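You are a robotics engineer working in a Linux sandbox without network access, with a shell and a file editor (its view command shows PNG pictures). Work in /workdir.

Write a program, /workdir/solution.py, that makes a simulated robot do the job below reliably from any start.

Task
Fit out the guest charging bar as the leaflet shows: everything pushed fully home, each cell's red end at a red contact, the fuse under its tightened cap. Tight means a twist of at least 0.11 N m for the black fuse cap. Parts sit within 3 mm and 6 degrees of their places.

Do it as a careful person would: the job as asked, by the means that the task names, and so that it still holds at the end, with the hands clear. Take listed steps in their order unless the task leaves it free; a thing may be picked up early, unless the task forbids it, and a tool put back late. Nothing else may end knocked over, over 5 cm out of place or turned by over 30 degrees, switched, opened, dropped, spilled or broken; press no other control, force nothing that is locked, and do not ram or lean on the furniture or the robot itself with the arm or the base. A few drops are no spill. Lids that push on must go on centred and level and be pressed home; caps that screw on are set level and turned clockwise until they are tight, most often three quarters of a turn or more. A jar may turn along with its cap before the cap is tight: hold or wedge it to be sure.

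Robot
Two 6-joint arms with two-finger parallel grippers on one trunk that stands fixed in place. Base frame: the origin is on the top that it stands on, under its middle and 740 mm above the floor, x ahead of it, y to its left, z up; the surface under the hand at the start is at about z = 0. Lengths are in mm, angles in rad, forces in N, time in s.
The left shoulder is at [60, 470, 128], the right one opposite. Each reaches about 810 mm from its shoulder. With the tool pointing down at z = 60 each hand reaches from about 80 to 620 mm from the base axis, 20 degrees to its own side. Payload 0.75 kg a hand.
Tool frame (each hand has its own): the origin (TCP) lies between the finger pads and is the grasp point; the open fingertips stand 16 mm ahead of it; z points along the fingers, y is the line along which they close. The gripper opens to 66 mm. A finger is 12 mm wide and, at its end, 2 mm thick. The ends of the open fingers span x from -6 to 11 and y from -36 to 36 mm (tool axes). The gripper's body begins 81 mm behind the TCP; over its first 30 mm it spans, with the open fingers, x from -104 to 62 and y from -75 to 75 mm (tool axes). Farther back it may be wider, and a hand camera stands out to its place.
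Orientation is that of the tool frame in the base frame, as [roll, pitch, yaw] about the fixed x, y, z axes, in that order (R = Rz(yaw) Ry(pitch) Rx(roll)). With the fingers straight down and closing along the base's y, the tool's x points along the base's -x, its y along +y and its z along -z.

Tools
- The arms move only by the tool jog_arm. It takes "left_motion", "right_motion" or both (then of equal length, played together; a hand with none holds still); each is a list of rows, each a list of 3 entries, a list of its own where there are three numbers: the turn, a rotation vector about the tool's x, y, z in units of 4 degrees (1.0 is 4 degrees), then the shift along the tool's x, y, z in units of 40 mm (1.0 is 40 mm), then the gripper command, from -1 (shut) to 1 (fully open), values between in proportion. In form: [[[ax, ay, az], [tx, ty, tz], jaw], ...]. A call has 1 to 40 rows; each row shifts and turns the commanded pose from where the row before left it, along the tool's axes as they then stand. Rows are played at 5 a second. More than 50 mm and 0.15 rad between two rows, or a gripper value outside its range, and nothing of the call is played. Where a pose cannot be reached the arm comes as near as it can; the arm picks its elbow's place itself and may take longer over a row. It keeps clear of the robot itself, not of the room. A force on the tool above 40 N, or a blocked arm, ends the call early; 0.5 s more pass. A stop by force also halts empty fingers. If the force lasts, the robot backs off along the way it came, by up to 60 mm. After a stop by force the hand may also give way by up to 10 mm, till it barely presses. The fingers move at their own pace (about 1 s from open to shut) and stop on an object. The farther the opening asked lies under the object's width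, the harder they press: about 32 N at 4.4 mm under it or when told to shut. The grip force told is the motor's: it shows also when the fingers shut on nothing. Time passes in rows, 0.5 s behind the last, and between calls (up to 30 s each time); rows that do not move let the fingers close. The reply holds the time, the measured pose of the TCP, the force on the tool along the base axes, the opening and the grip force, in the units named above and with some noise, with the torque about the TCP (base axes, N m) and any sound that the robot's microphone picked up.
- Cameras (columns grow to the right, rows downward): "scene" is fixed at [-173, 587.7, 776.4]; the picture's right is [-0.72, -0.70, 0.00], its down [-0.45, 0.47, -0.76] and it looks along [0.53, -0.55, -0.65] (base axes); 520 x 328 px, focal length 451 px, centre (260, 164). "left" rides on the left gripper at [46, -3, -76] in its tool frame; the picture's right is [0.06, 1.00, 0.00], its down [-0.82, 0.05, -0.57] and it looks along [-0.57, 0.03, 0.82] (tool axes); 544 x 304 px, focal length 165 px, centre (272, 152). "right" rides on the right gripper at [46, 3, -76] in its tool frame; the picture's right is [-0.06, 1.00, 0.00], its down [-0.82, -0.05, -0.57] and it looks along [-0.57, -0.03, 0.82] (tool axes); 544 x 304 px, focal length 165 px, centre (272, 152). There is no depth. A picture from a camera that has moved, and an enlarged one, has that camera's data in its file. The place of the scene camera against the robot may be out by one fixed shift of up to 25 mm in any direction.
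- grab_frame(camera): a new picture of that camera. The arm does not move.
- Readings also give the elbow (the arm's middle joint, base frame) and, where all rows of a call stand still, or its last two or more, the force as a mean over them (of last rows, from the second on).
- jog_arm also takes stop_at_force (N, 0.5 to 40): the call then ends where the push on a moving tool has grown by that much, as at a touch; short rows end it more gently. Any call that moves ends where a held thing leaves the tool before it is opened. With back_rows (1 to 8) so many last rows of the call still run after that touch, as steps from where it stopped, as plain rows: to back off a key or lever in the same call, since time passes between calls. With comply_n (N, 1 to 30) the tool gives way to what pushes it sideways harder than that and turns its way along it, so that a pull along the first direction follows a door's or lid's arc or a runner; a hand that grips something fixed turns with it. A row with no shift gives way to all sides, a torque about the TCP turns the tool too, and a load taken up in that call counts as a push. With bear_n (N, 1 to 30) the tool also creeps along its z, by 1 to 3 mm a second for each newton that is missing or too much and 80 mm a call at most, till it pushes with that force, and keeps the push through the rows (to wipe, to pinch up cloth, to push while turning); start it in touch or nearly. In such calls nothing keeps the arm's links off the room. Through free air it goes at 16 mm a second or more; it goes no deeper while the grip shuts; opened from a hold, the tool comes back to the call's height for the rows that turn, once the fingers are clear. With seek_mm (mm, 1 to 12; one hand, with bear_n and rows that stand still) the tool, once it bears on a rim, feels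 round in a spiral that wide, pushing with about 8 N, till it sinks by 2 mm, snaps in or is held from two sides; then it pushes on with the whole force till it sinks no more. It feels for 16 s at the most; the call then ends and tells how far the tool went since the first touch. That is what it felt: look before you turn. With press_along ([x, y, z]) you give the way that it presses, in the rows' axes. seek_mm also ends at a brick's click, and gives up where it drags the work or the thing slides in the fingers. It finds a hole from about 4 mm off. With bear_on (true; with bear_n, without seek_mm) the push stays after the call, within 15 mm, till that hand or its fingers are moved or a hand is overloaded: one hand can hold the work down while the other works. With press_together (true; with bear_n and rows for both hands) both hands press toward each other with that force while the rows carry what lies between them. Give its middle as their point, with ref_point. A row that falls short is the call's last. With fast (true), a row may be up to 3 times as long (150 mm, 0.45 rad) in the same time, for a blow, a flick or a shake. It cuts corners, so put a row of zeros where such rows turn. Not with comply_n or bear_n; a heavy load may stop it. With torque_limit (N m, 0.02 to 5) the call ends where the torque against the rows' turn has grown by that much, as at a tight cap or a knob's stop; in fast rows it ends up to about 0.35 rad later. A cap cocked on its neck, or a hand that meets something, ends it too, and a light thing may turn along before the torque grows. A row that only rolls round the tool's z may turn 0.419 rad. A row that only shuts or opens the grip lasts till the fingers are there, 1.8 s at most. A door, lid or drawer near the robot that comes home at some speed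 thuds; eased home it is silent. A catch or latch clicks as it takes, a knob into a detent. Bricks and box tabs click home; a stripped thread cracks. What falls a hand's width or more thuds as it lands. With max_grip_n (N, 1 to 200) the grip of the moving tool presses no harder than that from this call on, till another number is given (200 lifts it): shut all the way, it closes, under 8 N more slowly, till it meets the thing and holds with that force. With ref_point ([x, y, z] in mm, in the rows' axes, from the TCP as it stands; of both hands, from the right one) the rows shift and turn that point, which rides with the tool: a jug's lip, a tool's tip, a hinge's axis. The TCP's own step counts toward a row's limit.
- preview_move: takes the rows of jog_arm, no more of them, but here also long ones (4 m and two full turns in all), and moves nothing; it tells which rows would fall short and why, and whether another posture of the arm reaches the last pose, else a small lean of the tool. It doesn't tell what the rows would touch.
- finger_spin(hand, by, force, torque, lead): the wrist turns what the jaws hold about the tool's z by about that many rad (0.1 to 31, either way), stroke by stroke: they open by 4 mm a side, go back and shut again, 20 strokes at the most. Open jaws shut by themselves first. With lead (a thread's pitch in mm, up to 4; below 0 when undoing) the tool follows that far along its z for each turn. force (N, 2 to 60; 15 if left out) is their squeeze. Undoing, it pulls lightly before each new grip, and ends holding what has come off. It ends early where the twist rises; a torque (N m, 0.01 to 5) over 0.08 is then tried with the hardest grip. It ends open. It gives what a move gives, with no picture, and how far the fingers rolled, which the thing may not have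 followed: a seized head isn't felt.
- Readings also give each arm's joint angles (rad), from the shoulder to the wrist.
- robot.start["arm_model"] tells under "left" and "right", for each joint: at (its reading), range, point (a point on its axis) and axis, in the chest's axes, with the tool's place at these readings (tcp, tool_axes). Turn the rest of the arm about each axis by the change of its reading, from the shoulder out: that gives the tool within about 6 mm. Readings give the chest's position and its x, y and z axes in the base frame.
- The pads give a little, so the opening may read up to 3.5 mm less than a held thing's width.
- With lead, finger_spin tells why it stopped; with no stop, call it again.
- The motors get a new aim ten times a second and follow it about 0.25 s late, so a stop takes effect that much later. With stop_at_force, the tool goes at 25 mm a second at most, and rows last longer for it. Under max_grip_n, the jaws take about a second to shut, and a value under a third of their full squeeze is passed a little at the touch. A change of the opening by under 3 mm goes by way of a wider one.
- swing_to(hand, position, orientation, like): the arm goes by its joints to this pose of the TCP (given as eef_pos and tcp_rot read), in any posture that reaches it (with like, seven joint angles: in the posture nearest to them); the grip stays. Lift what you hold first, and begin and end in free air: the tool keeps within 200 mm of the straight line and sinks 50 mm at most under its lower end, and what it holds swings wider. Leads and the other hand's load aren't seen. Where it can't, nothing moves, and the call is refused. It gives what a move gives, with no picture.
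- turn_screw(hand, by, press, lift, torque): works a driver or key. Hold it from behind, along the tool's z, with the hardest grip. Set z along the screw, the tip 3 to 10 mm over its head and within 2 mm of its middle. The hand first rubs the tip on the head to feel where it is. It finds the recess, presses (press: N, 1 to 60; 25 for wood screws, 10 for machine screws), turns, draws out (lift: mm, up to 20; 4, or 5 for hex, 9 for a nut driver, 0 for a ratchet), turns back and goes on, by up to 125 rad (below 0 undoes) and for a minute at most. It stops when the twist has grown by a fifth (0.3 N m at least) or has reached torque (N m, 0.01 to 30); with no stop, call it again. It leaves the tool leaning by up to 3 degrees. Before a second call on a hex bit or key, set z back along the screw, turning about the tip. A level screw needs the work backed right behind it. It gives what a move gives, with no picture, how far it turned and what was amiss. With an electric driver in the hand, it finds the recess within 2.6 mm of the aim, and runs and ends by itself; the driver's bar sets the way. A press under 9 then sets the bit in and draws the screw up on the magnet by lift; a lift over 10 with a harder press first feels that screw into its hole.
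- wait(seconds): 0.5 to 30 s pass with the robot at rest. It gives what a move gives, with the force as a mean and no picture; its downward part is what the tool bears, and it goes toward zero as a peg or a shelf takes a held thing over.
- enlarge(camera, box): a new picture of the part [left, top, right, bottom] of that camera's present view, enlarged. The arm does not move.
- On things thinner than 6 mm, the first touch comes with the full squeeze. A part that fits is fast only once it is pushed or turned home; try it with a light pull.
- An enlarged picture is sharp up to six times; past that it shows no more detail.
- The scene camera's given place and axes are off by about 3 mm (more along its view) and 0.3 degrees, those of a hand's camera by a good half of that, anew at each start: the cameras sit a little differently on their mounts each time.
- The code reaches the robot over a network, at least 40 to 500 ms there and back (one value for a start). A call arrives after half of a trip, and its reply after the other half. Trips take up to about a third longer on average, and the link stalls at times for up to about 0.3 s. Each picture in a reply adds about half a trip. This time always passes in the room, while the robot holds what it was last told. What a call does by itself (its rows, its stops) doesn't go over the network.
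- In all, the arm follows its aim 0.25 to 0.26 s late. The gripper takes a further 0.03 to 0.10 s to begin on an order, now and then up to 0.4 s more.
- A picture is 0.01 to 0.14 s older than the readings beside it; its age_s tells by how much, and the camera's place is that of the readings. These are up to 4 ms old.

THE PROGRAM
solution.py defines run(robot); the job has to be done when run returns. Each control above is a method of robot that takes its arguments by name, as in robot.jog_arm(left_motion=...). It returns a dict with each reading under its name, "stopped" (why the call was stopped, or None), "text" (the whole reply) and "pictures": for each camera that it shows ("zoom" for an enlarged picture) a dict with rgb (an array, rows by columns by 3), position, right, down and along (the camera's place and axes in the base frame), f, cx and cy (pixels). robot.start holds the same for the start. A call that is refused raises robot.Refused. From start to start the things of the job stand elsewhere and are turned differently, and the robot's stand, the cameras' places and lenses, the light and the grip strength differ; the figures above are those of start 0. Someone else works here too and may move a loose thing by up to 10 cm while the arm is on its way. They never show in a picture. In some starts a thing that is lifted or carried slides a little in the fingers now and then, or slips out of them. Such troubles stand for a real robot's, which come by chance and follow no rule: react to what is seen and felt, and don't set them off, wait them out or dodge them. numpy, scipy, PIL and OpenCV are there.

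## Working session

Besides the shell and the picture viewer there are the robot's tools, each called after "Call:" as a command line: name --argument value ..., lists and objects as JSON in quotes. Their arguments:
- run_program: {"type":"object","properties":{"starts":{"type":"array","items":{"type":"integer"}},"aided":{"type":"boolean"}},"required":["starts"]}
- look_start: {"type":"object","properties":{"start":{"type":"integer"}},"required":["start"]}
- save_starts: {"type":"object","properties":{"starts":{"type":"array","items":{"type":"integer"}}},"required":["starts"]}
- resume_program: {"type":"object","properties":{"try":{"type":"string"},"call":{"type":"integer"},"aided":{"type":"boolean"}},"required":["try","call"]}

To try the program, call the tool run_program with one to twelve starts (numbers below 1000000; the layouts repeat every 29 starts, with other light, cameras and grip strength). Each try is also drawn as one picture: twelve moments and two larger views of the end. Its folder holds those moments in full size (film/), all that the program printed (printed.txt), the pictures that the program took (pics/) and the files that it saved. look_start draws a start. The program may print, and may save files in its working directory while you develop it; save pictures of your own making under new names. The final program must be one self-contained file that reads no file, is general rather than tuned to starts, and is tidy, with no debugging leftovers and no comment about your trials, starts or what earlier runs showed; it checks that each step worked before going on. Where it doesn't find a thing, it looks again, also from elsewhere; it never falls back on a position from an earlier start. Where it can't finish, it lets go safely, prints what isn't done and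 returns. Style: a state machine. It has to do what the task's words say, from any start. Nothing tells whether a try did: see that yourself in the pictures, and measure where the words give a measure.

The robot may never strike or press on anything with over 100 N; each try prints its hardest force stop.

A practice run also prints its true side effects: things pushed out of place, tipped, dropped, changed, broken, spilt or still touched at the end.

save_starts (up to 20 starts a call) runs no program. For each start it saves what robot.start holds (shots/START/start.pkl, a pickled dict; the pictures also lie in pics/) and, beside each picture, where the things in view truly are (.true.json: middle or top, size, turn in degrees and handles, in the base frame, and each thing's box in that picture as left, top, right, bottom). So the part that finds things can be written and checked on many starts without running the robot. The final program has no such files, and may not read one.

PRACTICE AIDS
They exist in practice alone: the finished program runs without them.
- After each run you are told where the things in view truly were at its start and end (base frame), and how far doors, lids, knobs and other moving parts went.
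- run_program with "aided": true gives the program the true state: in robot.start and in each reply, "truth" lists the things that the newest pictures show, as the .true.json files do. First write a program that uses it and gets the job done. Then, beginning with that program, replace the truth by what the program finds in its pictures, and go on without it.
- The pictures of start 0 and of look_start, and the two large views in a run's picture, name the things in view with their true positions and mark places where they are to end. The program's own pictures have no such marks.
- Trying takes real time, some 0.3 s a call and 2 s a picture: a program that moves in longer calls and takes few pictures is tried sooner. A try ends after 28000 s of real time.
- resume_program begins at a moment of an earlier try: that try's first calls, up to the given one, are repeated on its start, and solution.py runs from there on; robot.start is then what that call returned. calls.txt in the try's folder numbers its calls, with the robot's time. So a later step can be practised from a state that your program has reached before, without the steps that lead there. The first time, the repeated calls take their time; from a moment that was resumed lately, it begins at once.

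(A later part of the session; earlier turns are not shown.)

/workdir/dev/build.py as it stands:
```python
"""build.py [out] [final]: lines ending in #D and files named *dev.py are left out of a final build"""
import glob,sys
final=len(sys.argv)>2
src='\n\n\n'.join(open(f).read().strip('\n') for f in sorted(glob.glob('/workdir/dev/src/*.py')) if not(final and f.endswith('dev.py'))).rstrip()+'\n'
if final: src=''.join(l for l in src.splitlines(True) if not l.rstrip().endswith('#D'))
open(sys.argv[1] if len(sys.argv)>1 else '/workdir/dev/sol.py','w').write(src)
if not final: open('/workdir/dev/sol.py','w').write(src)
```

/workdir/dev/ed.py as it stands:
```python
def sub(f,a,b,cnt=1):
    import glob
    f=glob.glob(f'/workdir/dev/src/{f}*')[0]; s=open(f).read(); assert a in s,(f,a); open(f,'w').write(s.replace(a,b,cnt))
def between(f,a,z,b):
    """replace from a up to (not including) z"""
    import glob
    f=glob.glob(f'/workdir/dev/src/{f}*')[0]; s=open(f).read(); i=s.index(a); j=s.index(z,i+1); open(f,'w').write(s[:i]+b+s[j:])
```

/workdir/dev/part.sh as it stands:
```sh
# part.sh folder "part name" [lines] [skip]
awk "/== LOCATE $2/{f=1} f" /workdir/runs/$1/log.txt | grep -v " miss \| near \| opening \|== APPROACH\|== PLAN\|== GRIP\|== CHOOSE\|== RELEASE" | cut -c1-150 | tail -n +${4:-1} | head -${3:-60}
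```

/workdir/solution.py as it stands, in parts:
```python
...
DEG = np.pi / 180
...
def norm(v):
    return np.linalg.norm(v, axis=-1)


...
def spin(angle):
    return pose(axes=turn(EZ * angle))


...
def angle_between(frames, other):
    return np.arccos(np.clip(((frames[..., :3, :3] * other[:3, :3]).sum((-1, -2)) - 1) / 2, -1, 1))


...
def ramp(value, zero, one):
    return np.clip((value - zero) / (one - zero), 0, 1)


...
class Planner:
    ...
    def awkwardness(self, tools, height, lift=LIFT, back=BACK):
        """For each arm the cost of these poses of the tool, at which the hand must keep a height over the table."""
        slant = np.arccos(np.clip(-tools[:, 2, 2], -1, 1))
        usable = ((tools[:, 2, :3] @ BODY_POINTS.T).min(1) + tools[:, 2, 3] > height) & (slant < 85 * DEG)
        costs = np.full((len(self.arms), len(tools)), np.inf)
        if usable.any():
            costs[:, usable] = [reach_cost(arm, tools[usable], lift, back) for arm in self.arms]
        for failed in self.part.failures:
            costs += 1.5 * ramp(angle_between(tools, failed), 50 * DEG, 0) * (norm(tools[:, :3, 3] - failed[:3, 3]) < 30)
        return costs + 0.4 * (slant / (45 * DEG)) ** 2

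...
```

```bash
cd /workdir/dev; python3 - <<'E'
from ed import *
sub('70','''            costs += 1.5 * ramp(angle_between(tools, failed), 50 * DEG, 0) * (norm(tools[:, :3, 3] - failed[:3, 3]) < 30)
''','''            apart = np.minimum(angle_between(tools, failed), angle_between(tools, failed @ spin(np.pi)) + 15 * DEG)
            costs += 2.5 * ramp(apart, 50 * DEG, 0) * (norm(tools[:, :3, 3] - failed[:3, 3]) < 30)
''')
E
python3 build.py; cat t_one.py; python3 t_one.py 027_start237 437 450 463; python3 t_one.py 027_start227 392 429;  python3 t_one.py 027_start231 159; python3 t_one.py 025_start75 370; python3 t_one.py 027_start226 461; python3 build.py /workdir/solution.py
```

```text
from t_plan import *
s=sys.argv[1]
for n in sys.argv[2:]:
    J=job_at(s,int(n)); J.part.setbacks=0; J.part.failures=[]; p=J.part; t=time.time()
    try: st=J.plan()
    except Setback as e: print(n,e); continue
    if st is State.LOCATE: print('aside',J.part.name); continue
    L=J.leg; T=p.frame@L.grip.tool
    print(n,ps(p.frame),'w',L.grip.width,'tilt',round(L.grip.tilt/DEG),'cost',round(L.grip.cost,1),'room',room_cost(T,L.grip.width,J.scene.things(p),4),'goal',ps(L.goal),L.seats,round(time.time()-t,1))
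437 [348.23 158.67  12.49 -74.02 -74.67 -18.28] w 28 tilt 60 cost 0.8 room (np.float64(2.4326591034133163), 34) goal [280.89 242.16  80.     0.     0.    90.18] True 0.3
450 [348.   159.16  11.29  71.94  74.86 160.19] w 28 tilt 60 cost 0.8 room (np.float64(2.923803877967972), 34) goal [280.89 242.16  80.     0.     0.   -89.82] True 0.3
463 [348.21 159.32  11.1   71.6   75.   159.88] w 28 tilt 60 cost 0.8 room (np.float64(2.9838193191328415), 34) goal [280.89 242.16  80.     0.     0.   -89.82] True 0.3
392 [417.97  38.33  21.77  -0.11   0.    89.62] w 12 tilt 20 cost 0.0 room (np.float64(0.0), 28) goal [231.6   57.62  80.     0.     0.    89.86] True 0.0
429 [234.58  59.93  80.28   0.02   2.96  91.47] w 12 tilt 20 cost 0.0 room (np.float64(0.0), 28) goal [231.6   57.62  80.     0.     0.    89.86] True 0.0
159 [ 337.67 -300.83   15.34   53.32   26.97  -83.49] w 26 tilt -80 cost 2.6 room (np.float64(2.4358772608841535), 32) goal [ 162.4  -250.     15.34   53.32   26.97  -46.27] False 1.7
370 [525.85 243.53  13.    89.99   0.01  15.24] w 38 tilt -110 cost 0.2 room (np.float64(2.6553346595477776), 48) goal [182.63 255.25  13.    90.     0.   -60.  ] False 0.3
461 [132.86 169.23  13.02 -90.04  -0.01  86.42] w 38 tilt -40 cost 0.0 room (np.float64(0.0), 54) goal [229.58 144.63  40.     0.     0.    90.16] True 0.0
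```

```bash
cd /workdir/dev; sed 's/J.part.setbacks=0; J.part.failures=\[\]; //' t_one.py > t_two.py; python3 t_two.py 027_start237 450 463; python3 t_two.py 027_start227 392 429 ;  python3 t_two.py 027_start231 159; python3 t_two.py 025_start75 370; python3 t_two.py 027_start226 461
```

```text
450 [348.   159.16  11.29  71.94  74.86 160.19] w 28 tilt 60 cost 0.8 room (np.float64(2.923803877967972), 34) goal [280.89 242.16  80.     0.     0.   -89.82] True 0.3
463 [348.21 159.32  11.1   71.6   75.   159.88] w 12 tilt 80 cost 0.2 room (np.float64(0.571164087364547), 28) goal [280.89 242.16  80.     0.     0.   -89.82] True 0.3
392 [417.97  38.33  21.77  -0.11   0.    89.62] w 12 tilt 20 cost 0.0 room (np.float64(0.0), 28) goal [231.6   57.62  80.     0.     0.    89.86] True 0.0
429 [234.58  59.93  80.28   0.02   2.96  91.47] w 12 tilt 20 cost 0.0 room (np.float64(0.0), 28) goal [231.6   57.62  80.     0.     0.    89.86] True 0.0
159 [ 337.67 -300.83   15.34   53.32   26.97  -83.49] w 26 tilt -80 cost 2.6 room (np.float64(2.4358772608841535), 32) goal [ 162.4  -250.     15.34   53.32   26.97  -46.27] False 1.7
370 [525.85 243.53  13.    89.99   0.01  15.24] w 40 tilt -180 cost 4.0 room (np.float64(1.0690683404839365), 46) goal [ 182.63   74.75   13.     90.      0.   -120.  ] False 0.3
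461 [132.86 169.23  13.02 -90.04  -0.01  86.42] w 38 tilt -40 cost 0.0 room (np.float64(0.0), 54) goal [229.58 144.63  40.     0.     0.    90.16] True 0.0
```

Call:
run_program --starts '[256,285,266,295,268,244,245,240,260,234,236,284]'

```text
start 256: the program ran to its end; ended at 1150 s after 558 calls; force stops 0; side effects: none; picture: runs/028_start256/film.png
truly, at the start (base frame, mm): ceramic fuse middle [378.0, -245.0, 20.0], turned 90.0 degrees; white usb charger middle [496.0, 236.0, 13.0], turned -168.0 degrees; black usb charger middle [298.0, 95.0, 32.0], turned 121.0 degrees; red travel adaptor middle [348.0, 0.0, 29.0], turned 90.0 degrees; silver battery charger middle [348.0, -90.0, 34.0], turned 90.0 degrees; green blanking plug middle [457.0, -353.0, 19.0], turned 130.0 degrees; yellow night light middle [468.0, 19.0, 12.0], turned 25.0 degrees; teal mini fan middle [416.0, 35.0, 55.0], turned 90.0 degrees; blue flat-pin charger middle [416.0, -45.0, 31.0], turned 90.0 degrees; purple cell middle [390.0, -185.0, 35.0], turned -90.0 degrees; purple cell middle [428.0, -185.0, 35.0], turned 90.0 degrees; black fuse cap middle [266.0, -361.0, 13.0], turned 144.0 degrees; plug block middle [378.0, -40.0, 18.0], turned -90.0 degrees; charging bar leaflet middle [579.0, -60.0, 133.0], turned -90.0 degrees; thumb screw middle [312.0, 313.0, 19.0], turned 90.0 degrees; thumb screw middle [268.0, 313.0, 19.0], turned 90.0 degrees
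truly, at the end (base frame, mm): ceramic fuse middle [230.0, -272.0, 45.0], turned 81.0 degrees; white usb charger middle [230.0, 144.0, 51.0], turned 90.0 degrees; black usb charger middle [230.0, 56.0, 51.0], turned -90.0 degrees; red travel adaptor middle [230.0, -32.0, 45.0], turned -90.0 degrees; silver battery charger middle [230.0, -120.0, 50.0], turned 90.0 degrees; green blanking plug middle [230.0, -208.0, 40.0], turned 90.0 degrees; yellow night light middle [229.0, 145.0, 101.0], turned 90.0 degrees; teal mini fan middle [230.0, 56.0, 111.0], turned 89.0 degrees; blue flat-pin charger middle [230.0, -32.0, 75.0], turned 90.0 degrees; purple cell middle [242.0, -120.0, 73.0], turned 90.0 degrees; purple cell middle [217.0, -120.0, 73.0], turned 90.0 degrees; black fuse cap middle [230.0, -272.0, 53.0], turned 78.0 degrees; blue disc middle [240.0, -470.0, 16.0], turned -70.0 degrees; circuit board middle [266.0, 359.0, 24.0], turned -90.0 degrees; yellow fuse middle [316.0, 359.0, 23.0], turned -90.0 degrees; yellow disc middle [370.0, -470.0, 13.0], turned -70.0 degrees
silver battery charger, carry: it slipped out of the fingers
yellow night light, inspect: it is not home
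The bar is fitted out.

start 285: the program ran to its end; ended at 932 s after 492 calls; force stops 0; side effects: none; picture: runs/028_start285/film.png
truly, at the start (base frame, mm): ceramic fuse middle [378.0, -245.0, 20.0], turned 90.0 degrees; white usb charger middle [496.0, 236.0, 13.0], turned -168.0 degrees; black usb charger middle [298.0, 95.0, 32.0], turned 121.0 degrees; red travel adaptor middle [348.0, 0.0, 29.0], turned 90.0 degrees; silver battery charger middle [348.0, -90.0, 34.0], turned 90.0 degrees; green blanking plug middle [457.0, -353.0, 19.0], turned 130.0 degrees; yellow night light middle [468.0, 19.0, 12.0], turned 25.0 degrees; teal mini fan middle [416.0, 35.0, 55.0], turned 90.0 degrees; blue flat-pin charger middle [416.0, -45.0, 31.0], turned 90.0 degrees; purple cell middle [390.0, -185.0, 35.0], turned -90.0 degrees; purple cell middle [428.0, -185.0, 35.0], turned 90.0 degrees; black fuse cap middle [266.0, -361.0, 13.0], turned 144.0 degrees; plug block middle [378.0, -40.0, 18.0], turned -90.0 degrees; yellow disc middle [370.0, -470.0, 13.0], turned -70.0 degrees; blue disc middle [240.0, -470.0, 16.0], turned -70.0 degrees; charging bar leaflet middle [579.0, -60.0, 133.0], turned -90.0 degrees
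truly, at the end (base frame, mm): ceramic fuse middle [230.0, -272.0, 45.0], turned -83.0 degrees; white usb charger middle [230.0, 144.0, 51.0], turned 90.0 degrees; black usb charger middle [230.0, 56.0, 51.0], turned 90.0 degrees; red travel adaptor middle [230.0, -32.0, 45.0], turned 90.0 degrees; silver battery charger middle [230.0, -120.0, 50.0], turned 90.0 degrees; green blanking plug middle [230.0, -208.0, 40.0], turned 90.0 degrees; yellow night light middle [230.0, 143.0, 101.0], turned 90.0 degrees; teal mini fan middle [230.0, 57.0, 111.0], turned 90.0 degrees; blue flat-pin charger middle [230.0, -32.0, 75.0], turned 90.0 degrees; purple cell middle [242.0, -120.0, 73.0], turned 90.0 degrees; purple cell middle [217.0, -120.0, 73.0], turned 90.0 degrees; black fuse cap middle [230.0, -272.0, 53.0], turned 59.0 degrees; blue disc middle [240.0, -470.0, 16.0], turned -70.0 degrees; circuit board middle [266.0, 359.0, 24.0], turned -90.0 degrees; yellow fuse middle [316.0, 359.0, 23.0], turned -90.0 degrees; yellow disc middle [370.0, -470.0, 13.0], turned -70.0 degrees
The bar is fitted out.

start 266: the program ran to its end; ended at 1102 s after 566 calls; force stops 2, the hardest at 44 N; side effects: none; picture: runs/028_start266/film.png
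truly, at the start (base frame, mm): white usb charger middle [349.0, 320.0, 13.0], turned -146.0 degrees; black usb charger middle [469.0, 344.0, 13.0], turned 31.0 degrees; red travel adaptor middle [414.0, 80.0, 29.0], turned 89.0 degrees; silver battery charger middle [412.0, -10.0, 34.0], turned 89.0 degrees; green blanking plug middle [409.0, -100.0, 24.0], turned 89.0 degrees; yellow night light middle [348.0, 180.0, 12.0], turned -15.0 degrees; teal mini fan middle [482.0, 114.0, 55.0], turned 89.0 degrees; blue flat-pin charger middle [481.0, 34.0, 31.0], turned 89.0 degrees; purple cell middle [451.0, -106.0, 35.0], turned -91.0 degrees; purple cell middle [489.0, -124.0, 35.0], turned 97.0 degrees; black fuse cap middle [403.0, -280.0, 13.0], turned -67.0 degrees; plug block middle [443.0, 40.0, 18.0], turned -91.0 degrees; blue disc middle [290.0, -370.0, 16.0], turned -70.0 degrees; yellow disc middle [420.0, -370.0, 13.0], turned -70.0 degrees; charging bar leaflet middle [630.0, 45.0, 133.0], turned -89.0 degrees; thumb screw middle [318.0, 413.0, 19.0], turned 90.0 degrees
truly, at the end (base frame, mm): white usb charger middle [280.0, 244.0, 51.0], turned 90.0 degrees; black usb charger middle [280.0, 156.0, 51.0], turned -90.0 degrees; red travel adaptor middle [280.0, 68.0, 45.0], turned -90.0 degrees; silver battery charger middle [280.0, -20.0, 50.0], turned 90.0 degrees; green blanking plug middle [280.0, -108.0, 40.0], turned 90.0 degrees; yellow night light middle [280.0, 243.0, 101.0], turned 92.0 degrees; teal mini fan middle [279.0, 156.0, 111.0], turned 90.0 degrees; blue flat-pin charger middle [280.0, 68.0, 75.0], turned 90.0 degrees; purple cell middle [267.0, -20.0, 73.0], turned 90.0 degrees; purple cell middle [292.0, -20.0, 73.0],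 turned 90.0 degrees; black fuse cap middle [280.0, -172.0, 53.0], turned -112.0 degrees; circuit board middle [316.0, 459.0, 24.0], turned -90.0 degrees; thumb screw middle [318.0, 413.0, 19.0], turned 90.0 degrees; winder foot middle [300.0, -540.0, 58.0], turned -90.0 degrees; small parts block middle [330.0, 445.0, 10.0], turned -90.0 degrees; yellow fuse middle [366.0, 459.0, 23.0], turned -90.0 degrees
teal mini fan, grip: the fingers met something
yellow night light, grip: the fingers met something
yellow night light, grip: the fingers met something
The bar is fitted out.

start 295: the program ran to its end; ended at 972 s after 543 calls; force stops 2, the hardest at 46 N; side effects: none; picture: runs/028_start295/film.png
truly, at the start (base frame, mm): white usb charger middle [349.0, 320.0, 13.0], turned -145.0 degrees; black usb charger middle [469.0, 345.0, 13.0], turned 31.0 degrees; red travel adaptor middle [414.0, 81.0, 29.0], turned 89.0 degrees; silver battery charger middle [412.0, -9.0, 34.0], turned 89.0 degrees; green blanking plug middle [409.0, -99.0, 24.0], turned 89.0 degrees; yellow night light middle [348.0, 180.0, 12.0], turned -15.0 degrees; teal mini fan middle [482.0, 114.0, 55.0], turned 89.0 degrees; blue flat-pin charger middle [481.0, 34.0, 31.0], turned 89.0 degrees; purple cell middle [451.0, -105.0, 35.0], turned -91.0 degrees; purple cell middle [489.0, -124.0, 35.0], turned 97.0 degrees; black fuse cap middle [403.0, -280.0, 13.0], turned -67.0 degrees; plug block middle [443.0, 40.0, 18.0], turned -91.0 degrees; blue disc middle [290.0, -370.0, 16.0], turned -70.0 degrees; yellow disc middle [420.0, -370.0, 13.0], turned -70.0 degrees; thumb screw middle [318.0, 413.0, 19.0], turned 90.0 degrees; thumb screw middle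 [362.0, 413.0, 19.0], turned 90.0 degrees
truly, at the end (base frame, mm): white usb charger middle [280.0, 244.0, 51.0], turned 90.0 degrees; black usb charger middle [280.0, 156.0, 51.0], turned 90.0 degrees; red travel adaptor middle [280.0, 68.0, 45.0], turned 90.0 degrees; silver battery charger middle [280.0, -20.0, 50.0], turned 90.0 degrees; green blanking plug middle [280.0, -108.0, 40.0], turned 90.0 degrees; yellow night light middle [280.0, 242.0, 101.0], turned 90.0 degrees; teal mini fan middle [280.0, 156.0, 111.0], turned 89.0 degrees; blue flat-pin charger middle [280.0, 69.0, 75.0], turned 90.0 degrees; purple cell middle [292.0, -20.0, 73.0], turned 90.0 degrees; purple cell middle [267.0, -20.0, 73.0], turned 90.0 degrees; black fuse cap middle [280.0, -172.0, 53.0], turned 167.0 degrees; circuit board middle [316.0, 459.0, 24.0], turned -90.0 degrees; thumb screw middle [318.0, 413.0, 19.0], turned 90.0 degrees; winder foot middle [300.0, -540.0, 58.0], turned -90.0 degrees; small parts block middle [330.0, 445.0, 10.0], turned -90.0 degrees; yellow fuse middle [366.0, 459.0, 23.0], turned -90.0 degrees
yellow night light, grip: the fingers met something
yellow night light, grip: the fingers met something
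The bar is fitted out.

start 268: the program ran to its end; ended at 1050 s after 495 calls; force stops 0; side effects: none; picture: runs/028_start268/film.png
truly, at the start (base frame, mm): white usb charger middle [398.0, 100.0, 35.0], turned 90.0 degrees; black usb charger middle [344.0, -210.0, 25.0], turned 90.0 degrees; red travel adaptor middle [350.0, -55.0, 25.0], turned -90.0 degrees; silver battery charger middle [379.0, -406.0, 29.0], turned -168.0 degrees; green blanking plug middle [468.0, -377.0, 19.0], turned 109.0 degrees; yellow night light middle [344.0, -143.0, 11.0], turned 171.0 degrees; teal mini fan middle [466.0, -15.0, 55.0], turned 90.0 degrees; blue flat-pin charger middle [466.0, -95.0, 31.0], turned 90.0 degrees; purple cell middle [458.0, -276.0, 31.0], turned -98.0 degrees; purple cell middle [478.0, -235.0, 35.0], turned 90.0 degrees; black fuse cap middle [570.0, -384.0, 13.0], turned 17.0 degrees; plug block middle [428.0, -90.0, 18.0], turned -90.0 degrees; thumb screw middle [318.0, 263.0, 19.0], turned 90.0 degrees; yellow disc middle [420.0, -520.0, 13.0], turned -70.0 degrees; thumb screw middle [362.0, 263.0, 19.0], turned 90.0 degrees; blue disc middle [290.0, -520.0, 16.0], turned -70.0 degrees
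truly, at the end (base frame, mm): white usb charger middle [280.0, 94.0, 51.0], turned 90.0 degrees; black usb charger middle [280.0, 6.0, 51.0], turned 90.0 degrees; red travel adaptor middle [280.0, -82.0, 45.0], turned -90.0 degrees; silver battery charger middle [280.0, -170.0, 50.0], turned 90.0 degrees; green blanking plug middle [280.0, -258.0, 40.0], turned 90.0 degrees; yellow night light middle [281.0, 94.0, 101.0], turned -91.0 degrees; teal mini fan middle [280.0, 5.0, 111.0], turned 89.0 degrees; blue flat-pin charger middle [280.0, -82.0, 75.0], turned 90.0 degrees; purple cell middle [292.0, -170.0, 73.0], turned 90.0 degrees; purple cell middle [267.0, -170.0, 73.0], turned 90.0 degrees; black fuse cap middle [280.0, -322.0, 53.0], turned 71.0 degrees; blue disc middle [290.0, -520.0, 16.0], turned -70.0 degrees; battery case middle [295.0, 530.0, 11.0], turned -90.0 degrees; circuit board middle [316.0, 309.0, 24.0], turned -90.0 degrees; orange case lid middle [420.0, 530.0, 9.0], turned -90.0 degrees; yellow disc middle [420.0, -520.0, 13.0], turned -70.0 degrees
The bar is fitted out.

start 244: the program ran to its end; ended at 943 s after 472 calls; force stops 1, the hardest at 47 N; side effects: none; picture: runs/028_start244/film.png
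truly, at the start (base frame, mm): ceramic fuse middle [378.0, -245.0, 20.0], turned 90.0 degrees; white usb charger middle [386.0, 235.0, 13.0], turned -95.0 degrees; black usb charger middle [198.0, 229.0, 13.0], turned -162.0 degrees; red travel adaptor middle [348.0, 0.0, 29.0], turned 90.0 degrees; silver battery charger middle [348.0, -90.0, 34.0], turned 90.0 degrees; green blanking plug middle [295.0, -181.0, 14.0], turned -87.0 degrees; yellow night light middle [291.0, 175.0, 30.0], turned 19.0 degrees; teal mini fan middle [416.0, 35.0, 55.0], turned 90.0 degrees; blue flat-pin charger middle [292.0, 9.0, 23.0], turned 84.0 degrees; purple cell middle [390.0, -185.0, 35.0], turned -90.0 degrees; purple cell middle [428.0, -185.0, 35.0], turned 90.0 degrees; black fuse cap middle [397.0, -301.0, 13.0], turned 173.0 degrees; plug block middle [378.0, -40.0, 18.0], turned -90.0 degrees; thumb screw middle [312.0, 313.0, 19.0], turned 90.0 degrees; charging bar leaflet middle [567.0, -57.0, 133.0], turned -92.0 degrees; thumb screw middle [268.0, 313.0, 19.0], turned 90.0 degrees
truly, at the end (base frame, mm): ceramic fuse middle [230.0, -272.0, 45.0], turned 15.0 degrees; white usb charger middle [230.0, 144.0, 51.0], turned 90.0 degrees; black usb charger middle [230.0, 57.0, 51.0], turned 90.0 degrees; red travel adaptor middle [230.0, -32.0, 45.0], turned -90.0 degrees; silver battery charger middle [230.0, -120.0, 50.0], turned 90.0 degrees; green blanking plug middle [230.0, -208.0, 40.0], turned 90.0 degrees; yellow night light middle [230.0, 144.0, 101.0], turned 90.0 degrees; teal mini fan middle [230.0, 58.0, 111.0], turned 91.0 degrees; blue flat-pin charger middle [230.0, -31.0, 75.0], turned 91.0 degrees; purple cell middle [242.0, -120.0, 73.0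], turned 90.0 degrees; purple cell middle [217.0, -120.0, 73.0], turned 90.0 degrees; black fuse cap middle [230.0, -272.0, 53.0], turned 113.0 degrees; blue disc middle [240.0, -470.0, 16.0], turned -70.0 degrees; circuit board middle [266.0, 359.0, 24.0], turned -90.0 degrees; battery case middle [245.0, 580.0, 11.0], turned -90.0 degrees; yellow fuse middle [316.0, 359.0, 23.0], turned -90.0 degrees
The bar is fitted out.

start 245: the program ran to its end; ended at 978 s after 511 calls; force stops 0; side effects: none; picture: runs/028_start245/film.png
truly, at the start (base frame, mm): ceramic fuse middle [428.0, -295.0, 20.0], turned 89.0 degrees; white usb charger middle [574.0, 153.0, 13.0], turned -48.0 degrees; black usb charger middle [346.0, -13.0, 27.0], turned 90.0 degrees; red travel adaptor middle [402.0, 175.0, 24.0], turned 98.0 degrees; silver battery charger middle [399.0, -140.0, 34.0], turned 89.0 degrees; green blanking plug middle [572.0, -395.0, 19.0], turned 108.0 degrees; yellow night light middle [469.0, 64.0, 45.0], turned 89.0 degrees; teal mini fan middle [469.0, -16.0, 55.0], turned 89.0 degrees; blue flat-pin charger middle [488.0, -361.0, 14.0], turned 166.0 degrees; purple cell middle [440.0, -235.0, 35.0], turned -91.0 degrees; purple cell middle [478.0, -236.0, 35.0], turned 89.0 degrees; black fuse cap middle [219.0, -290.0, 13.0], turned -144.0 degrees; thumb screw middle [362.0, 263.0, 19.0], turned 90.0 degrees; thumb screw middle [318.0, 263.0, 19.0], turned 90.0 degrees; yellow fuse middle [366.0, 309.0, 23.0], turned -90.0 degrees; circuit board middle [316.0, 309.0, 24.0], turned -90.0 degrees
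truly, at the end (base frame, mm): ceramic fuse middle [280.0, -323.0, 45.0], turned -118.0 degrees; white usb charger middle [280.0, 94.0, 51.0], turned 90.0 degrees; black usb charger middle [280.0, 6.0, 51.0], turned -90.0 degrees; red travel adaptor middle [280.0, -82.0, 45.0], turned -90.0 degrees; silver battery charger middle [280.0, -170.0, 50.0], turned 90.0 degrees; green blanking plug middle [280.0, -258.0, 41.0], turned 90.0 degrees; yellow night light middle [280.0, 94.0, 101.0], turned 91.0 degrees; teal mini fan middle [279.0, 7.0, 111.0], turned 89.0 degrees; blue flat-pin charger middle [280.0, -82.0, 75.0], turned -88.0 degrees; purple cell middle [292.0, -170.0, 73.0], turned 90.0 degrees; purple cell middle [267.0, -170.0, 73.0], turned 90.0 degrees; black fuse cap middle [280.0, -322.0, 53.0], turned 128.0 degrees; blue disc middle [290.0, -520.0, 16.0], turned -70.0 degrees; battery case middle [295.0, 530.0, 11.0], turned -90.0 degrees; circuit board middle [316.0, 309.0, 24.0], turned -90.0 degrees; orange case lid middle [420.0, 530.0, 9.0], turned -90.0 degrees
fuse, approach: it is no longer there
teal mini fan, grip: the fingers met something
yellow night light, check: it is not home
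The bar is fitted out.

start 240: the program ran to its end; ended at 971 s after 467 calls; force stops 0; side effects: none; picture: runs/028_start240/film.png
truly, at the start (base frame, mm): white usb charger middle [348.0, 100.0, 35.0], turned 90.0 degrees; black usb charger middle [297.0, 194.0, 13.0], turned -2.0 degrees; red travel adaptor middle [348.0, -50.0, 29.0], turned 90.0 degrees; silver battery charger middle [348.0, -140.0, 34.0], turned 90.0 degrees; green blanking plug middle [294.0, -289.0, 21.0], turned 160.0 degrees; yellow night light middle [290.0, 40.0, 30.0], turned 34.0 degrees; teal mini fan middle [416.0, -15.0, 55.0], turned 90.0 degrees; blue flat-pin charger middle [416.0, -95.0, 31.0], turned 90.0 degrees; purple cell middle [389.0, -235.0, 35.0], turned -90.0 degrees; purple cell middle [427.0, -235.0, 35.0], turned 90.0 degrees; black fuse cap middle [438.0, -408.0, 13.0], turned 35.0 degrees; power bank leaflet middle [574.0, 530.0, 133.0], turned -90.0 degrees; orange case lid middle [370.0, 530.0, 9.0], turned -90.0 degrees; yellow disc middle [370.0, -520.0, 13.0], turned -70.0 degrees; battery case middle [245.0, 530.0, 11.0], turned -90.0 degrees; circuit board middle [266.0, 309.0, 24.0], turned -90.0 degrees
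truly, at the end (base frame, mm): white usb charger middle [230.0, 94.0, 51.0], turned -90.0 degrees; black usb charger middle [230.0, 6.0, 51.0], turned -90.0 degrees; red travel adaptor middle [230.0, -82.0, 45.0], turned 90.0 degrees; silver battery charger middle [230.0, -170.0, 50.0], turned 90.0 degrees; green blanking plug middle [230.0, -258.0, 40.0], turned -90.0 degrees; yellow night light middle [230.0, 94.0, 101.0], turned 89.0 degrees; teal mini fan middle [230.0, 6.0, 111.0], turned 90.0 degrees; blue flat-pin charger middle [230.0, -83.0, 75.0], turned 90.0 degrees; purple cell middle [217.0, -170.0, 73.0], turned 90.0 degrees; purple cell middle [242.0, -170.0, 73.0], turned 90.0 degrees; black fuse cap middle [230.0, -322.0, 53.0], turned 74.0 degrees; blue disc middle [240.0, -520.0, 16.0], turned -70.0 degrees; battery case middle [245.0, 530.0, 11.0], turned -90.0 degrees; yellow disc middle [370.0, -520.0, 13.0], turned -70.0 degrees; orange case lid middle [370.0, 530.0, 9.0], turned -90.0 degrees; circuit board middle [266.0, 309.0, 24.0], turned -90.0 degrees
The bar is fitted out.

start 260: the program ran to its end; ended at 981 s after 510 calls; force stops 0; side effects: none; picture: runs/028_start260/film.png
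truly, at the start (base frame, mm): ceramic fuse middle [428.0, -295.0, 20.0], turned 90.0 degrees; white usb charger middle [458.0, 176.0, 13.0], turned 64.0 degrees; black usb charger middle [345.0, 90.0, 28.0], turned 90.0 degrees; red travel adaptor middle [398.0, -50.0, 29.0], turned 90.0 degrees; silver battery charger middle [355.0, -214.0, 33.0], turned 97.0 degrees; green blanking plug middle [344.0, -301.0, 15.0], turned 96.0 degrees; yellow night light middle [352.0, 150.0, 30.0], turned 65.0 degrees; teal mini fan middle [466.0, -15.0, 55.0], turned 90.0 degrees; blue flat-pin charger middle [466.0, -95.0, 31.0], turned 90.0 degrees; purple cell middle [439.0, -235.0, 35.0], turned -90.0 degrees; purple cell middle [477.0, -235.0, 35.0], turned 90.0 degrees; black fuse cap middle [498.0, -384.0, 13.0], turned 20.0 degrees; plug block middle [428.0, -90.0, 18.0], turned -90.0 degrees; thumb screw middle [362.0, 263.0, 19.0], turned 90.0 degrees; thumb screw middle [318.0, 263.0, 19.0], turned 90.0 degrees; blue disc middle [290.0, -520.0, 16.0], turned -70.0 degrees
truly, at the end (base frame, mm): ceramic fuse middle [280.0, -322.0, 45.0], turned -45.0 degrees; white usb charger middle [280.0, 94.0, 51.0], turned 90.0 degrees; black usb charger middle [280.0, 6.0, 51.0], turned -90.0 degrees; red travel adaptor middle [280.0, -82.0, 45.0], turned -90.0 degrees; silver battery charger middle [280.0, -170.0, 50.0], turned 90.0 degrees; green blanking plug middle [280.0, -258.0, 40.0], turned 90.0 degrees; yellow night light middle [280.0, 94.0, 101.0], turned 90.0 degrees; teal mini fan middle [280.0, 7.0, 111.0], turned 90.0 degrees; blue flat-pin charger middle [280.0, -82.0, 75.0], turned 90.0 degrees; purple cell middle [292.0, -170.0, 73.0], turned 90.0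 degrees; purple cell middle [267.0, -170.0, 73.0], turned 90.0 degrees; black fuse cap middle [280.0, -322.0, 53.0], turned 39.0 degrees; blue disc middle [290.0, -520.0, 16.0], turned -70.0 degrees; battery case middle [295.0, 530.0, 11.0], turned -90.0 degrees; circuit board middle [316.0, 309.0, 24.0], turned -90.0 degrees; yellow disc middle [420.0, -520.0, 13.0], turned -70.0 degrees
The bar is fitted out.

start 234: the program ran to its end; ended at 1093 s after 494 calls; force stops 0; side effects: none; picture: runs/028_start234/film.png
truly, at the start (base frame, mm): ceramic fuse middle [378.0, -245.0, 20.0], turned 90.0 degrees; white usb charger middle [348.0, 150.0, 35.0], turned 90.0 degrees; black usb charger middle [403.0, 236.0, 13.0], turned -15.0 degrees; red travel adaptor middle [302.0, 14.0, 28.0], turned -123.0 degrees; silver battery charger middle [333.0, -309.0, 23.0], turned -87.0 degrees; green blanking plug middle [451.0, -334.0, 19.0], turned -118.0 degrees; yellow night light middle [465.0, 192.0, 30.0], turned -53.0 degrees; teal mini fan middle [416.0, 35.0, 55.0], turned 90.0 degrees; blue flat-pin charger middle [297.0, 83.0, 25.0], turned -90.0 degrees; purple cell middle [395.0, -226.0, 33.0], turned -76.0 degrees; purple cell middle [460.0, -185.0, 7.0], turned 89.0 degrees; black fuse cap middle [387.0, -333.0, 13.0], turned 165.0 degrees; plug block middle [378.0, -40.0, 18.0], turned -90.0 degrees; charging bar leaflet middle [566.0, -57.0, 133.0], turned -91.0 degrees; yellow disc middle [370.0, -470.0, 13.0], turned -70.0 degrees; blue disc middle [240.0, -470.0, 16.0], turned -70.0 degrees
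truly, at the end (base frame, mm): ceramic fuse middle [230.0, -271.0, 45.0], turned -3.0 degrees; white usb charger middle [230.0, 144.0, 51.0], turned -90.0 degrees; black usb charger middle [230.0, 57.0, 51.0], turned 90.0 degrees; red travel adaptor middle [230.0, -32.0, 45.0], turned 90.0 degrees; silver battery charger middle [230.0, -120.0, 50.0], turned 90.0 degrees; green blanking plug middle [230.0, -208.0, 40.0], turned 90.0 degrees; yellow night light middle [230.0, 145.0, 101.0], turned -90.0 degrees; teal mini fan middle [230.0, 58.0, 111.0], turned 90.0 degrees; blue flat-pin charger middle [230.0, -31.0, 75.0], turned 90.0 degrees; purple cell middle [218.0, -120.0, 73.0], turned 90.0 degrees; purple cell middle [242.0, -120.0, 73.0], turned 90.0 degrees; black fuse cap middle [230.0, -272.0, 53.0], turned -42.0 degrees; blue disc middle [240.0, -470.0, 16.0], turned -70.0 degrees; circuit board middle [266.0, 359.0, 24.0], turned -90.0 degrees; battery case middle [245.0, 580.0, 11.0], turned -90.0 degrees; yellow fuse middle [316.0, 359.0, 23.0], turned -90.0 degrees
black USB charger, approach: it is no longer there
black USB charger, search: it was not where it had been
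The bar is fitted out.

start 236: the program ran to its end; ended at 1017 s after 530 calls; force stops 0; side effects: none; picture: runs/028_start236/film.png
truly, at the start (base frame, mm): ceramic fuse middle [378.0, -245.0, 20.0], turned 90.0 degrees; white usb charger middle [332.0, 225.0, 13.0], turned -17.0 degrees; black usb charger middle [348.0, 75.0, 35.0], turned 90.0 degrees; red travel adaptor middle [348.0, 0.0, 29.0], turned 90.0 degrees; silver battery charger middle [348.0, -90.0, 34.0], turned 90.0 degrees; green blanking plug middle [426.0, -348.0, 19.0], turned -29.0 degrees; yellow night light middle [426.0, 196.0, 30.0], turned 32.0 degrees; teal mini fan middle [416.0, 35.0, 55.0], turned 90.0 degrees; blue flat-pin charger middle [297.0, 173.0, 29.0], turned 30.0 degrees; purple cell middle [390.0, -185.0, 35.0], turned -90.0 degrees; purple cell middle [428.0, -185.0, 35.0], turned 90.0 degrees; black fuse cap middle [313.0, -373.0, 13.0], turned 123.0 degrees; plug block middle [378.0, -40.0, 18.0], turned -90.0 degrees; thumb screw middle [312.0, 313.0, 19.0], turned 90.0 degrees; thumb screw middle [268.0, 313.0, 19.0], turned 90.0 degrees; charging bar leaflet middle [579.0, -60.0, 133.0], turned -90.0 degrees
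truly, at the end (base frame, mm): ceramic fuse middle [230.0, -273.0, 45.0], turned 80.0 degrees; white usb charger middle [230.0, 144.0, 51.0], turned -90.0 degrees; black usb charger middle [230.0, 56.0, 51.0], turned 90.0 degrees; red travel adaptor middle [230.0, -32.0, 45.0], turned -90.0 degrees; silver battery charger middle [230.0, -120.0, 50.0], turned 90.0 degrees; green blanking plug middle [230.0, -208.0, 40.0], turned -90.0 degrees; yellow night light middle [230.0, 144.0, 101.0], turned 90.0 degrees; teal mini fan middle [230.0, 55.0, 111.0], turned 90.0 degrees; blue flat-pin charger middle [230.0, -31.0, 76.0], turned 90.0 degrees; purple cell middle [242.0, -120.0, 73.0], turned 90.0 degrees; purple cell middle [218.0, -120.0, 73.0], turned 90.0 degrees; black fuse cap middle [230.0, -272.0, 53.0], turned 112.0 degrees; blue disc middle [240.0, -470.0, 16.0], turned -70.0 degrees; circuit board middle [266.0, 359.0, 24.0], turned -90.0 degrees; battery case middle [245.0, 580.0, 11.0], turned -90.0 degrees; yellow fuse middle [316.0, 359.0, 23.0], turned -90.0 degrees
white USB charger, grip: the fingers did not close on it as planned
The bar is fitted out.

start 284: the program ran to its end; ended at 1081 s after 562 calls; force stops 1, the hardest at 47 N; side effects: none; picture: runs/028_start284/film.png
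truly, at the start (base frame, mm): ceramic fuse middle [378.0, -245.0, 20.0], turned 90.0 degrees; white usb charger middle [272.0, 226.0, 13.0], turned 69.0 degrees; black usb charger middle [433.0, 253.0, 13.0], turned -77.0 degrees; red travel adaptor middle [348.0, 0.0, 29.0], turned 90.0 degrees; silver battery charger middle [348.0, -90.0, 34.0], turned 90.0 degrees; green blanking plug middle [294.0, -185.0, 14.0], turned 93.0 degrees; yellow night light middle [292.0, -122.0, 11.0], turned -167.0 degrees; teal mini fan middle [416.0, 35.0, 55.0], turned 90.0 degrees; blue flat-pin charger middle [465.0, 90.0, 17.0], turned 90.0 degrees; purple cell middle [390.0, -185.0, 35.0], turned -90.0 degrees; purple cell middle [428.0, -185.0, 35.0], turned 90.0 degrees; black fuse cap middle [162.0, -311.0, 13.0], turned 35.0 degrees; plug block middle [378.0, -40.0, 18.0], turned -90.0 degrees; charging bar leaflet middle [579.0, -60.0, 133.0], turned -90.0 degrees; thumb screw middle [312.0, 313.0, 19.0], turned 90.0 degrees; thumb screw middle [268.0, 313.0, 19.0], turned 90.0 degrees
truly, at the end (base frame, mm): ceramic fuse middle [230.0, -272.0, 45.0], turned -79.0 degrees; white usb charger middle [230.0, 144.0, 51.0], turned -90.0 degrees; black usb charger middle [230.0, 56.0, 51.0], turned 90.0 degrees; red travel adaptor middle [230.0, -32.0, 45.0], turned 90.0 degrees; silver battery charger middle [230.0, -120.0, 50.0], turned 90.0 degrees; green blanking plug middle [230.0, -208.0, 40.0], turned -90.0 degrees; yellow night light middle [231.0, 144.0, 101.0], turned -90.0 degrees; teal mini fan middle [230.0, 56.0, 111.0], turned 90.0 degrees; blue flat-pin charger middle [230.0, -32.0, 75.0], turned 89.0 degrees; purple cell middle [242.0, -120.0,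 73.0], turned 90.0 degrees; purple cell middle [217.0, -120.0, 73.0], turned 90.0 degrees; black fuse cap middle [230.0, -272.0, 53.0], turned -58.0 degrees; blue disc middle [240.0, -470.0, 16.0], turned -70.0 degrees; circuit board middle [266.0, 359.0, 24.0], turned -90.0 degrees; yellow fuse middle [316.0, 359.0, 23.0], turned -90.0 degrees; yellow disc middle [370.0, -470.0, 13.0], turned -70.0 degrees
green blanking plug, grip: the fingers met something
The bar is fitted out.
```

```bash
cd /workdir/dev; for s in 244 284; do echo "=== $s"; grep -B4 -A2 "passed its limit" ../runs/028_start$s/log.txt | cut -c1-140; done; python3 t_met.py ../runs/028_start266 ../runs/028_start295 ../runs/028_start284 | tr -d "(),'"; grep -h -B2 "met something" ../runs/028_start{266,245,295}/log.txt | grep -E "miss 0" ; python3 st_grip.py 028 | grep -E "yellow|teal|white|blue"; for s in 256 245 295; do bash part.sh 028_start$s yellow 200 | grep -E "leg|press|eased|check yellow|HEARD|peck" | cut -c1-130; echo; done
```

```text
=== 244
[166 380s] == PRESS green blanking plug cpu 51
[167 381s] press 8 [1.24 0.42 3.66] [ 1. -0.3 0.8] [0.4, 2.0, 17.9]
[168 383s] HEARD snap
[168 383s] press 16 [ 1.12 0.74 -1.41] [1.4 0.7 1.4] [4.6, -0.9, 26.9]
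[169 384s] STOPPED stopped in row 4 (right hand): the force on the tool passed its limit at 47 N (the readings are from after the stop); the
[169 384s] press 18.00 [ 1.06 1.18 -3.32] [1.2 1.1 2.3] [-0.1, 0.3, -0.4]
[170 386s] eased [ 0.95 1.14 -3.39] [-2.9, -6.8, 33.7]
=== 284
[195 413s] == PRESS green blanking plug cpu 57
[196 414s] press 8 [-2.13 0.01 2.78] [0.4 1.2 0.3] [2.5, -1.5, 14.3]
[197 416s] HEARD snap
[197 416s] press 16 [-2.25 -0.02 -3.44] [0.3 2.7 0.7] [1.4, 0.4, 29.1]
[198 417s] STOPPED stopped in row 4 (right hand): the force on the tool passed its limit at 47 N (the readings are from after the stop); the
[198 417s] press 18.00 [-2.69 0.21 -5.56] [0.1 3.6 1.1] [-1.7, -0.6, 2.0]
[199 418s] eased [-3.09 0.26 -5.68] [-1.6, -5.0, 38.7]
028 266 454 teal m 12 20 cost 0.0 op 28 [7.0 block 99 bar] MET [444.2  39.2]
028 266 498 yellow 28 60 cost 3.0 op 34 [0.2 block 1.2 bar] MET [444.2  39.2]
028 266 511 yellow 28 60 cost 2.6 op 34 [0.6 block 1.0 bar] MET [444.2  39.2]
028 295 466 yellow 28 60 cost 3.1 op 34 [0.1 block 2.2 bar] MET [444.7  39.1]
028 295 480 yellow 28 60 cost 2.7 op 34 [0.6 block 0.8 bar] MET [444.7  39.1]
028 284 154 green  26 -50 cost 1.4 op 42 [1.1 bar 10.3 yello] MET [379.  -39.2]
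028 284 481 yellow 59 0 cost 1.6 op 66 [1.6 block 2.0 bar]  
[464 907s] miss 0 [ 2.85 -0.44 3.77] [11.5, -8.7, -3.6]
[506 984s] miss 0 [-3.78 -3.59 -9.81] [-2.0, 3.0, 5.8]
[520 1009s] miss 0 [-3.38 -3.46 -8.6 ] [-2.3, 1.2, 5.4]
[420 825s] miss 0 [-0.84 -1.09 -3.31] [12.2, 13.5, 1.4]
[475 851s] miss 0 [-3.82 -3.03 -9.54] [-2.7, 1.2, 4.2]
[489 874s] miss 0 [-3.05 -3.91 -8.15] [-3.5, 1.2, 4.7]
('blue flat-pin charger', '28') 12 | t-40: 1x1  | t10: 6x1  | t20: 3x1 4 | t70: 1x1 
('teal mini fan', '12') 14 | t0: 1x1  | t20: 6x1 0M 2 4 0M 2 2 | t30: 1x1 
('white USB charger', '38') 13 | t-60: 5x1 0C | t-40: 3x1  | t0: 3x1  | t70: 1x1 
('yellow night light', '12') 2 | t80: 2 4
('yellow night light', '20') 2 | t60: 2x1 
('yellow night light', '28') 14 | t20: 5x1 1H 0 0 | t50: 1x1 3 | t60: 0M 0M 0M 0M
[445 915s] leg left w 59 tilt -90.00 tool [462.3 19.1 24.1 178.8 -13. 2.1] goal [138.6 75.5 11.8 -78.6 72.3 88.2] False
[466 963s] leg left w 28 tilt 90.00 tool [104.5 84.9 26.7 164.5 5.1 -13.1] goal [138.3 164.5 10.7 -70.5 74.7 93.3] False
[486 1006s] leg left w 28 tilt 50.00 tool [ 95. 173.5 22.5 -162.6 -34.5 -26. ] goal [231.4 146.1 80. 0. 0. 89.7] True
[504 1047s] peck [0. 0.] [ 0.29 0.84 12.78] [-1.01 -2.37 8.65] out [-3.8, 6.2, 10.5]
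[508 1054s] peck [ 0. -0.19] [-0.03 0.07 10.71] [ 0.34 -4.3 8.96] out [1.3, 1.1, 14.1]
[514 1063s] peck [ 0. -0.76] [ 0.65 -0.6 11.3 ] [ 0.48 -1.57 5.09] IN [1.5, 0.6, 10.4]
[517 1070s] HEARD snap
[517 1070s] press 8 [0.78 0.66 0.29] [-0.4 0.5 0.9] [-1.1, 2.8, 16.4]
[518 1072s] press 13 [ 1.69 0.62 -0.63] [-0.7 0.2 1.7] [0.9, 2.3, 23.2]
[519 1073s] eased [ 1.52 0.48 -0.49] [8.9, -2.8, 1.5]
[522 1077s] check yellow night light [ 0.9 1.5 1.5 -0.9 1.3 -0. ] 0.68 142.49 0.99 of 2.00
[524 1083s] check yellow night light [ 2.3 -1.1 1.7 2. 1.1 0.6] 0.70 137.46 1.00 of 2.00
[526 1086s] check yellow night light [ 1.1 -0.6 0.3 1.5 5.6 -0.5] 0.71 154.39 0.98 of 2.00
[528 1092s] check yellow night light [ 2.4 0.5 1.7 1.1 1.6 -1.7] 0.76 148.93 1.00 of 2.00
[532 1098s] leg left w 28 tilt 20.00 tool [231.6 145.4 126.3 179.6 17.7 148.1] goal [231.4 146.1 80. 0. 0. 89.7] True
[545 1122s] press 13 [-2.18 3.3 1.66] [ 1.3 0.9 -0.4] [6.3, -12.8, 7.9]
[546 1124s] press 14 [-1.88 3.14 1.68] [ 1.3 0.8 -0.3] [-3.8, 5.7, 10.7]
[547 1125s] eased [-1.78 2.94 1.68] [-0.8, 3.0, 10.6]
[550 1129s] check yellow night light [-0.8 0.7 1.2 -0.5 -1.2 -0.1] 0.79 126.67 1.00 of 2.00
[552 1132s] check yellow night light [-0.4 0.7 -0.6 -0.6 -1.6 -0.2] 0.78 133.21 1.00 of 2.00

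[454 881s] leg left w 28 tilt 20.00 tool [ 468.1 68.6 71.8 -180. 20. 179.1] goal [280.5 97.9 80. 0. 0. -89.4] True
[473 914s] peck [0. 0.] [ 0.61 -0.72 12.09] [ 0.57 -0.4 5.18] IN [-1.1, 0.7, 8.9]
[475 917s] HEARD snap
[475 917s] press 8 [-0.83 0.47 1.67] [-0.3 0. 0.4] [1.5, -5.7, 12.1]
[476 918s] press 13 [-0.43 0.37 1.07] [-0.3 -0.1 0.3] [-0.2, -2.8, 17.6]
[477 920s] eased [-0.11 0.37 1.19] [-5.2, 9.5, 2.1]
[480 923s] check yellow night light [-0. 0.4 2.1 -0.1 1.6 0.6] 0.81 128.78 1.00 of 2.00
[482 926s] check yellow night light [ 1. 0.4 0.1 -0.3 5.1 -0.8] 0.76 151.05 1.00 of 2.00
[484 932s] check yellow night light [ 2.1 1.1 1.3 -0.5 2.1 -0.2] 0.80 149.12 0.96 of 2.00
[488 936s] leg left w 28 tilt 20.00 tool [ 280.2 98.8 126.7 -179.8 17.9 -179.9] goal [280.5 97.9 80. 0. 0. -89.4] True
[498 953s] press 13 [-1.23 1.09 0.97] [0.2 1.6 0.6] [-1.0, 3.7, 12.6]
[499 955s] press 14 [-1.52 1.03 0.99] [0.3 1.6 0.8] [-1.7, 7.2, 12.6]
[500 956s] eased [-1.52 1.03 0.99] [-2.0, 6.1, 4.5]
[503 960s] check yellow night light [-0.6 0.3 1.4 -0. -0.1 0.5] 0.78 127.37 0.98 of 2.00
[505 961s] check yellow night light [ 0.1 0.1 0.4 0.1 -0.1 0.4] 0.77 133.35 1.00 of 2.00

[466 833s] leg left w 28 tilt 60.00 tool [354.1 201.6 22.4 164.4 -24.8 -84.9] goal [281.5 242. 80. 0. 0. 90.1] True
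[480 858s] leg left w 28 tilt 60.00 tool [352.5 201.1 22.8 164.5 -24.7 -84.6] goal [281.5 242. 80. 0. 0. 90.1] True
[494 881s] leg left w 12 tilt 80.00 tool [352.4 172.3 24.4 165.8 -5.3 -89.9] goal [281.5 242. 80. 0. 0. -89.9] True
[513 918s] peck [0. 0.] [ 0.4 -0.07 12.17] [ 1.17 -1.27 8.44] out [-7.4, 2.9, 23.6]
[519 924s] peck [-0.19 0.19] [ 1.32 -0.09 12.62] [ 1.03 -0.24 7.61] out [-9.8, 5.0, 21.2]
[523 930s] peck [-0.19 -0.57] [ 0.07 -0.51 11.9 ] [ 0.9 -1.53 7.98] out [-8.8, 3.1, 19.4]
[528 936s] peck [0. 0.76] [-0.26 0.82 11.23] [-0.27 0.71 4.89] IN [-3.6, 6.6, 12.5]
[530 939s] HEARD snap
[530 939s] press 8 [-0.38 0.93 -0.78] [ 0.6 -0.3 0.5] [-6.9, 9.0, 16.4]
[531 940s] press 13 [-0.31 0.36 -3.62] [ 1.5 -0.1 0.4] [-9.9, 10.9, 29.4]
[532 942s] eased [-0.79 0.42 -3.51] [-8.5, -0.3, 5.7]
[535 946s] check yellow night light [ 0.3 0.5 -0.4 -0. 0.3 1.1] 0.73 128.26 0.96 of 2.00
[537 954s] check yellow night light [ 0.3 -1.5 0.8 1.3 0.5 0.5] 0.76 135.85 1.00 of 2.00
```

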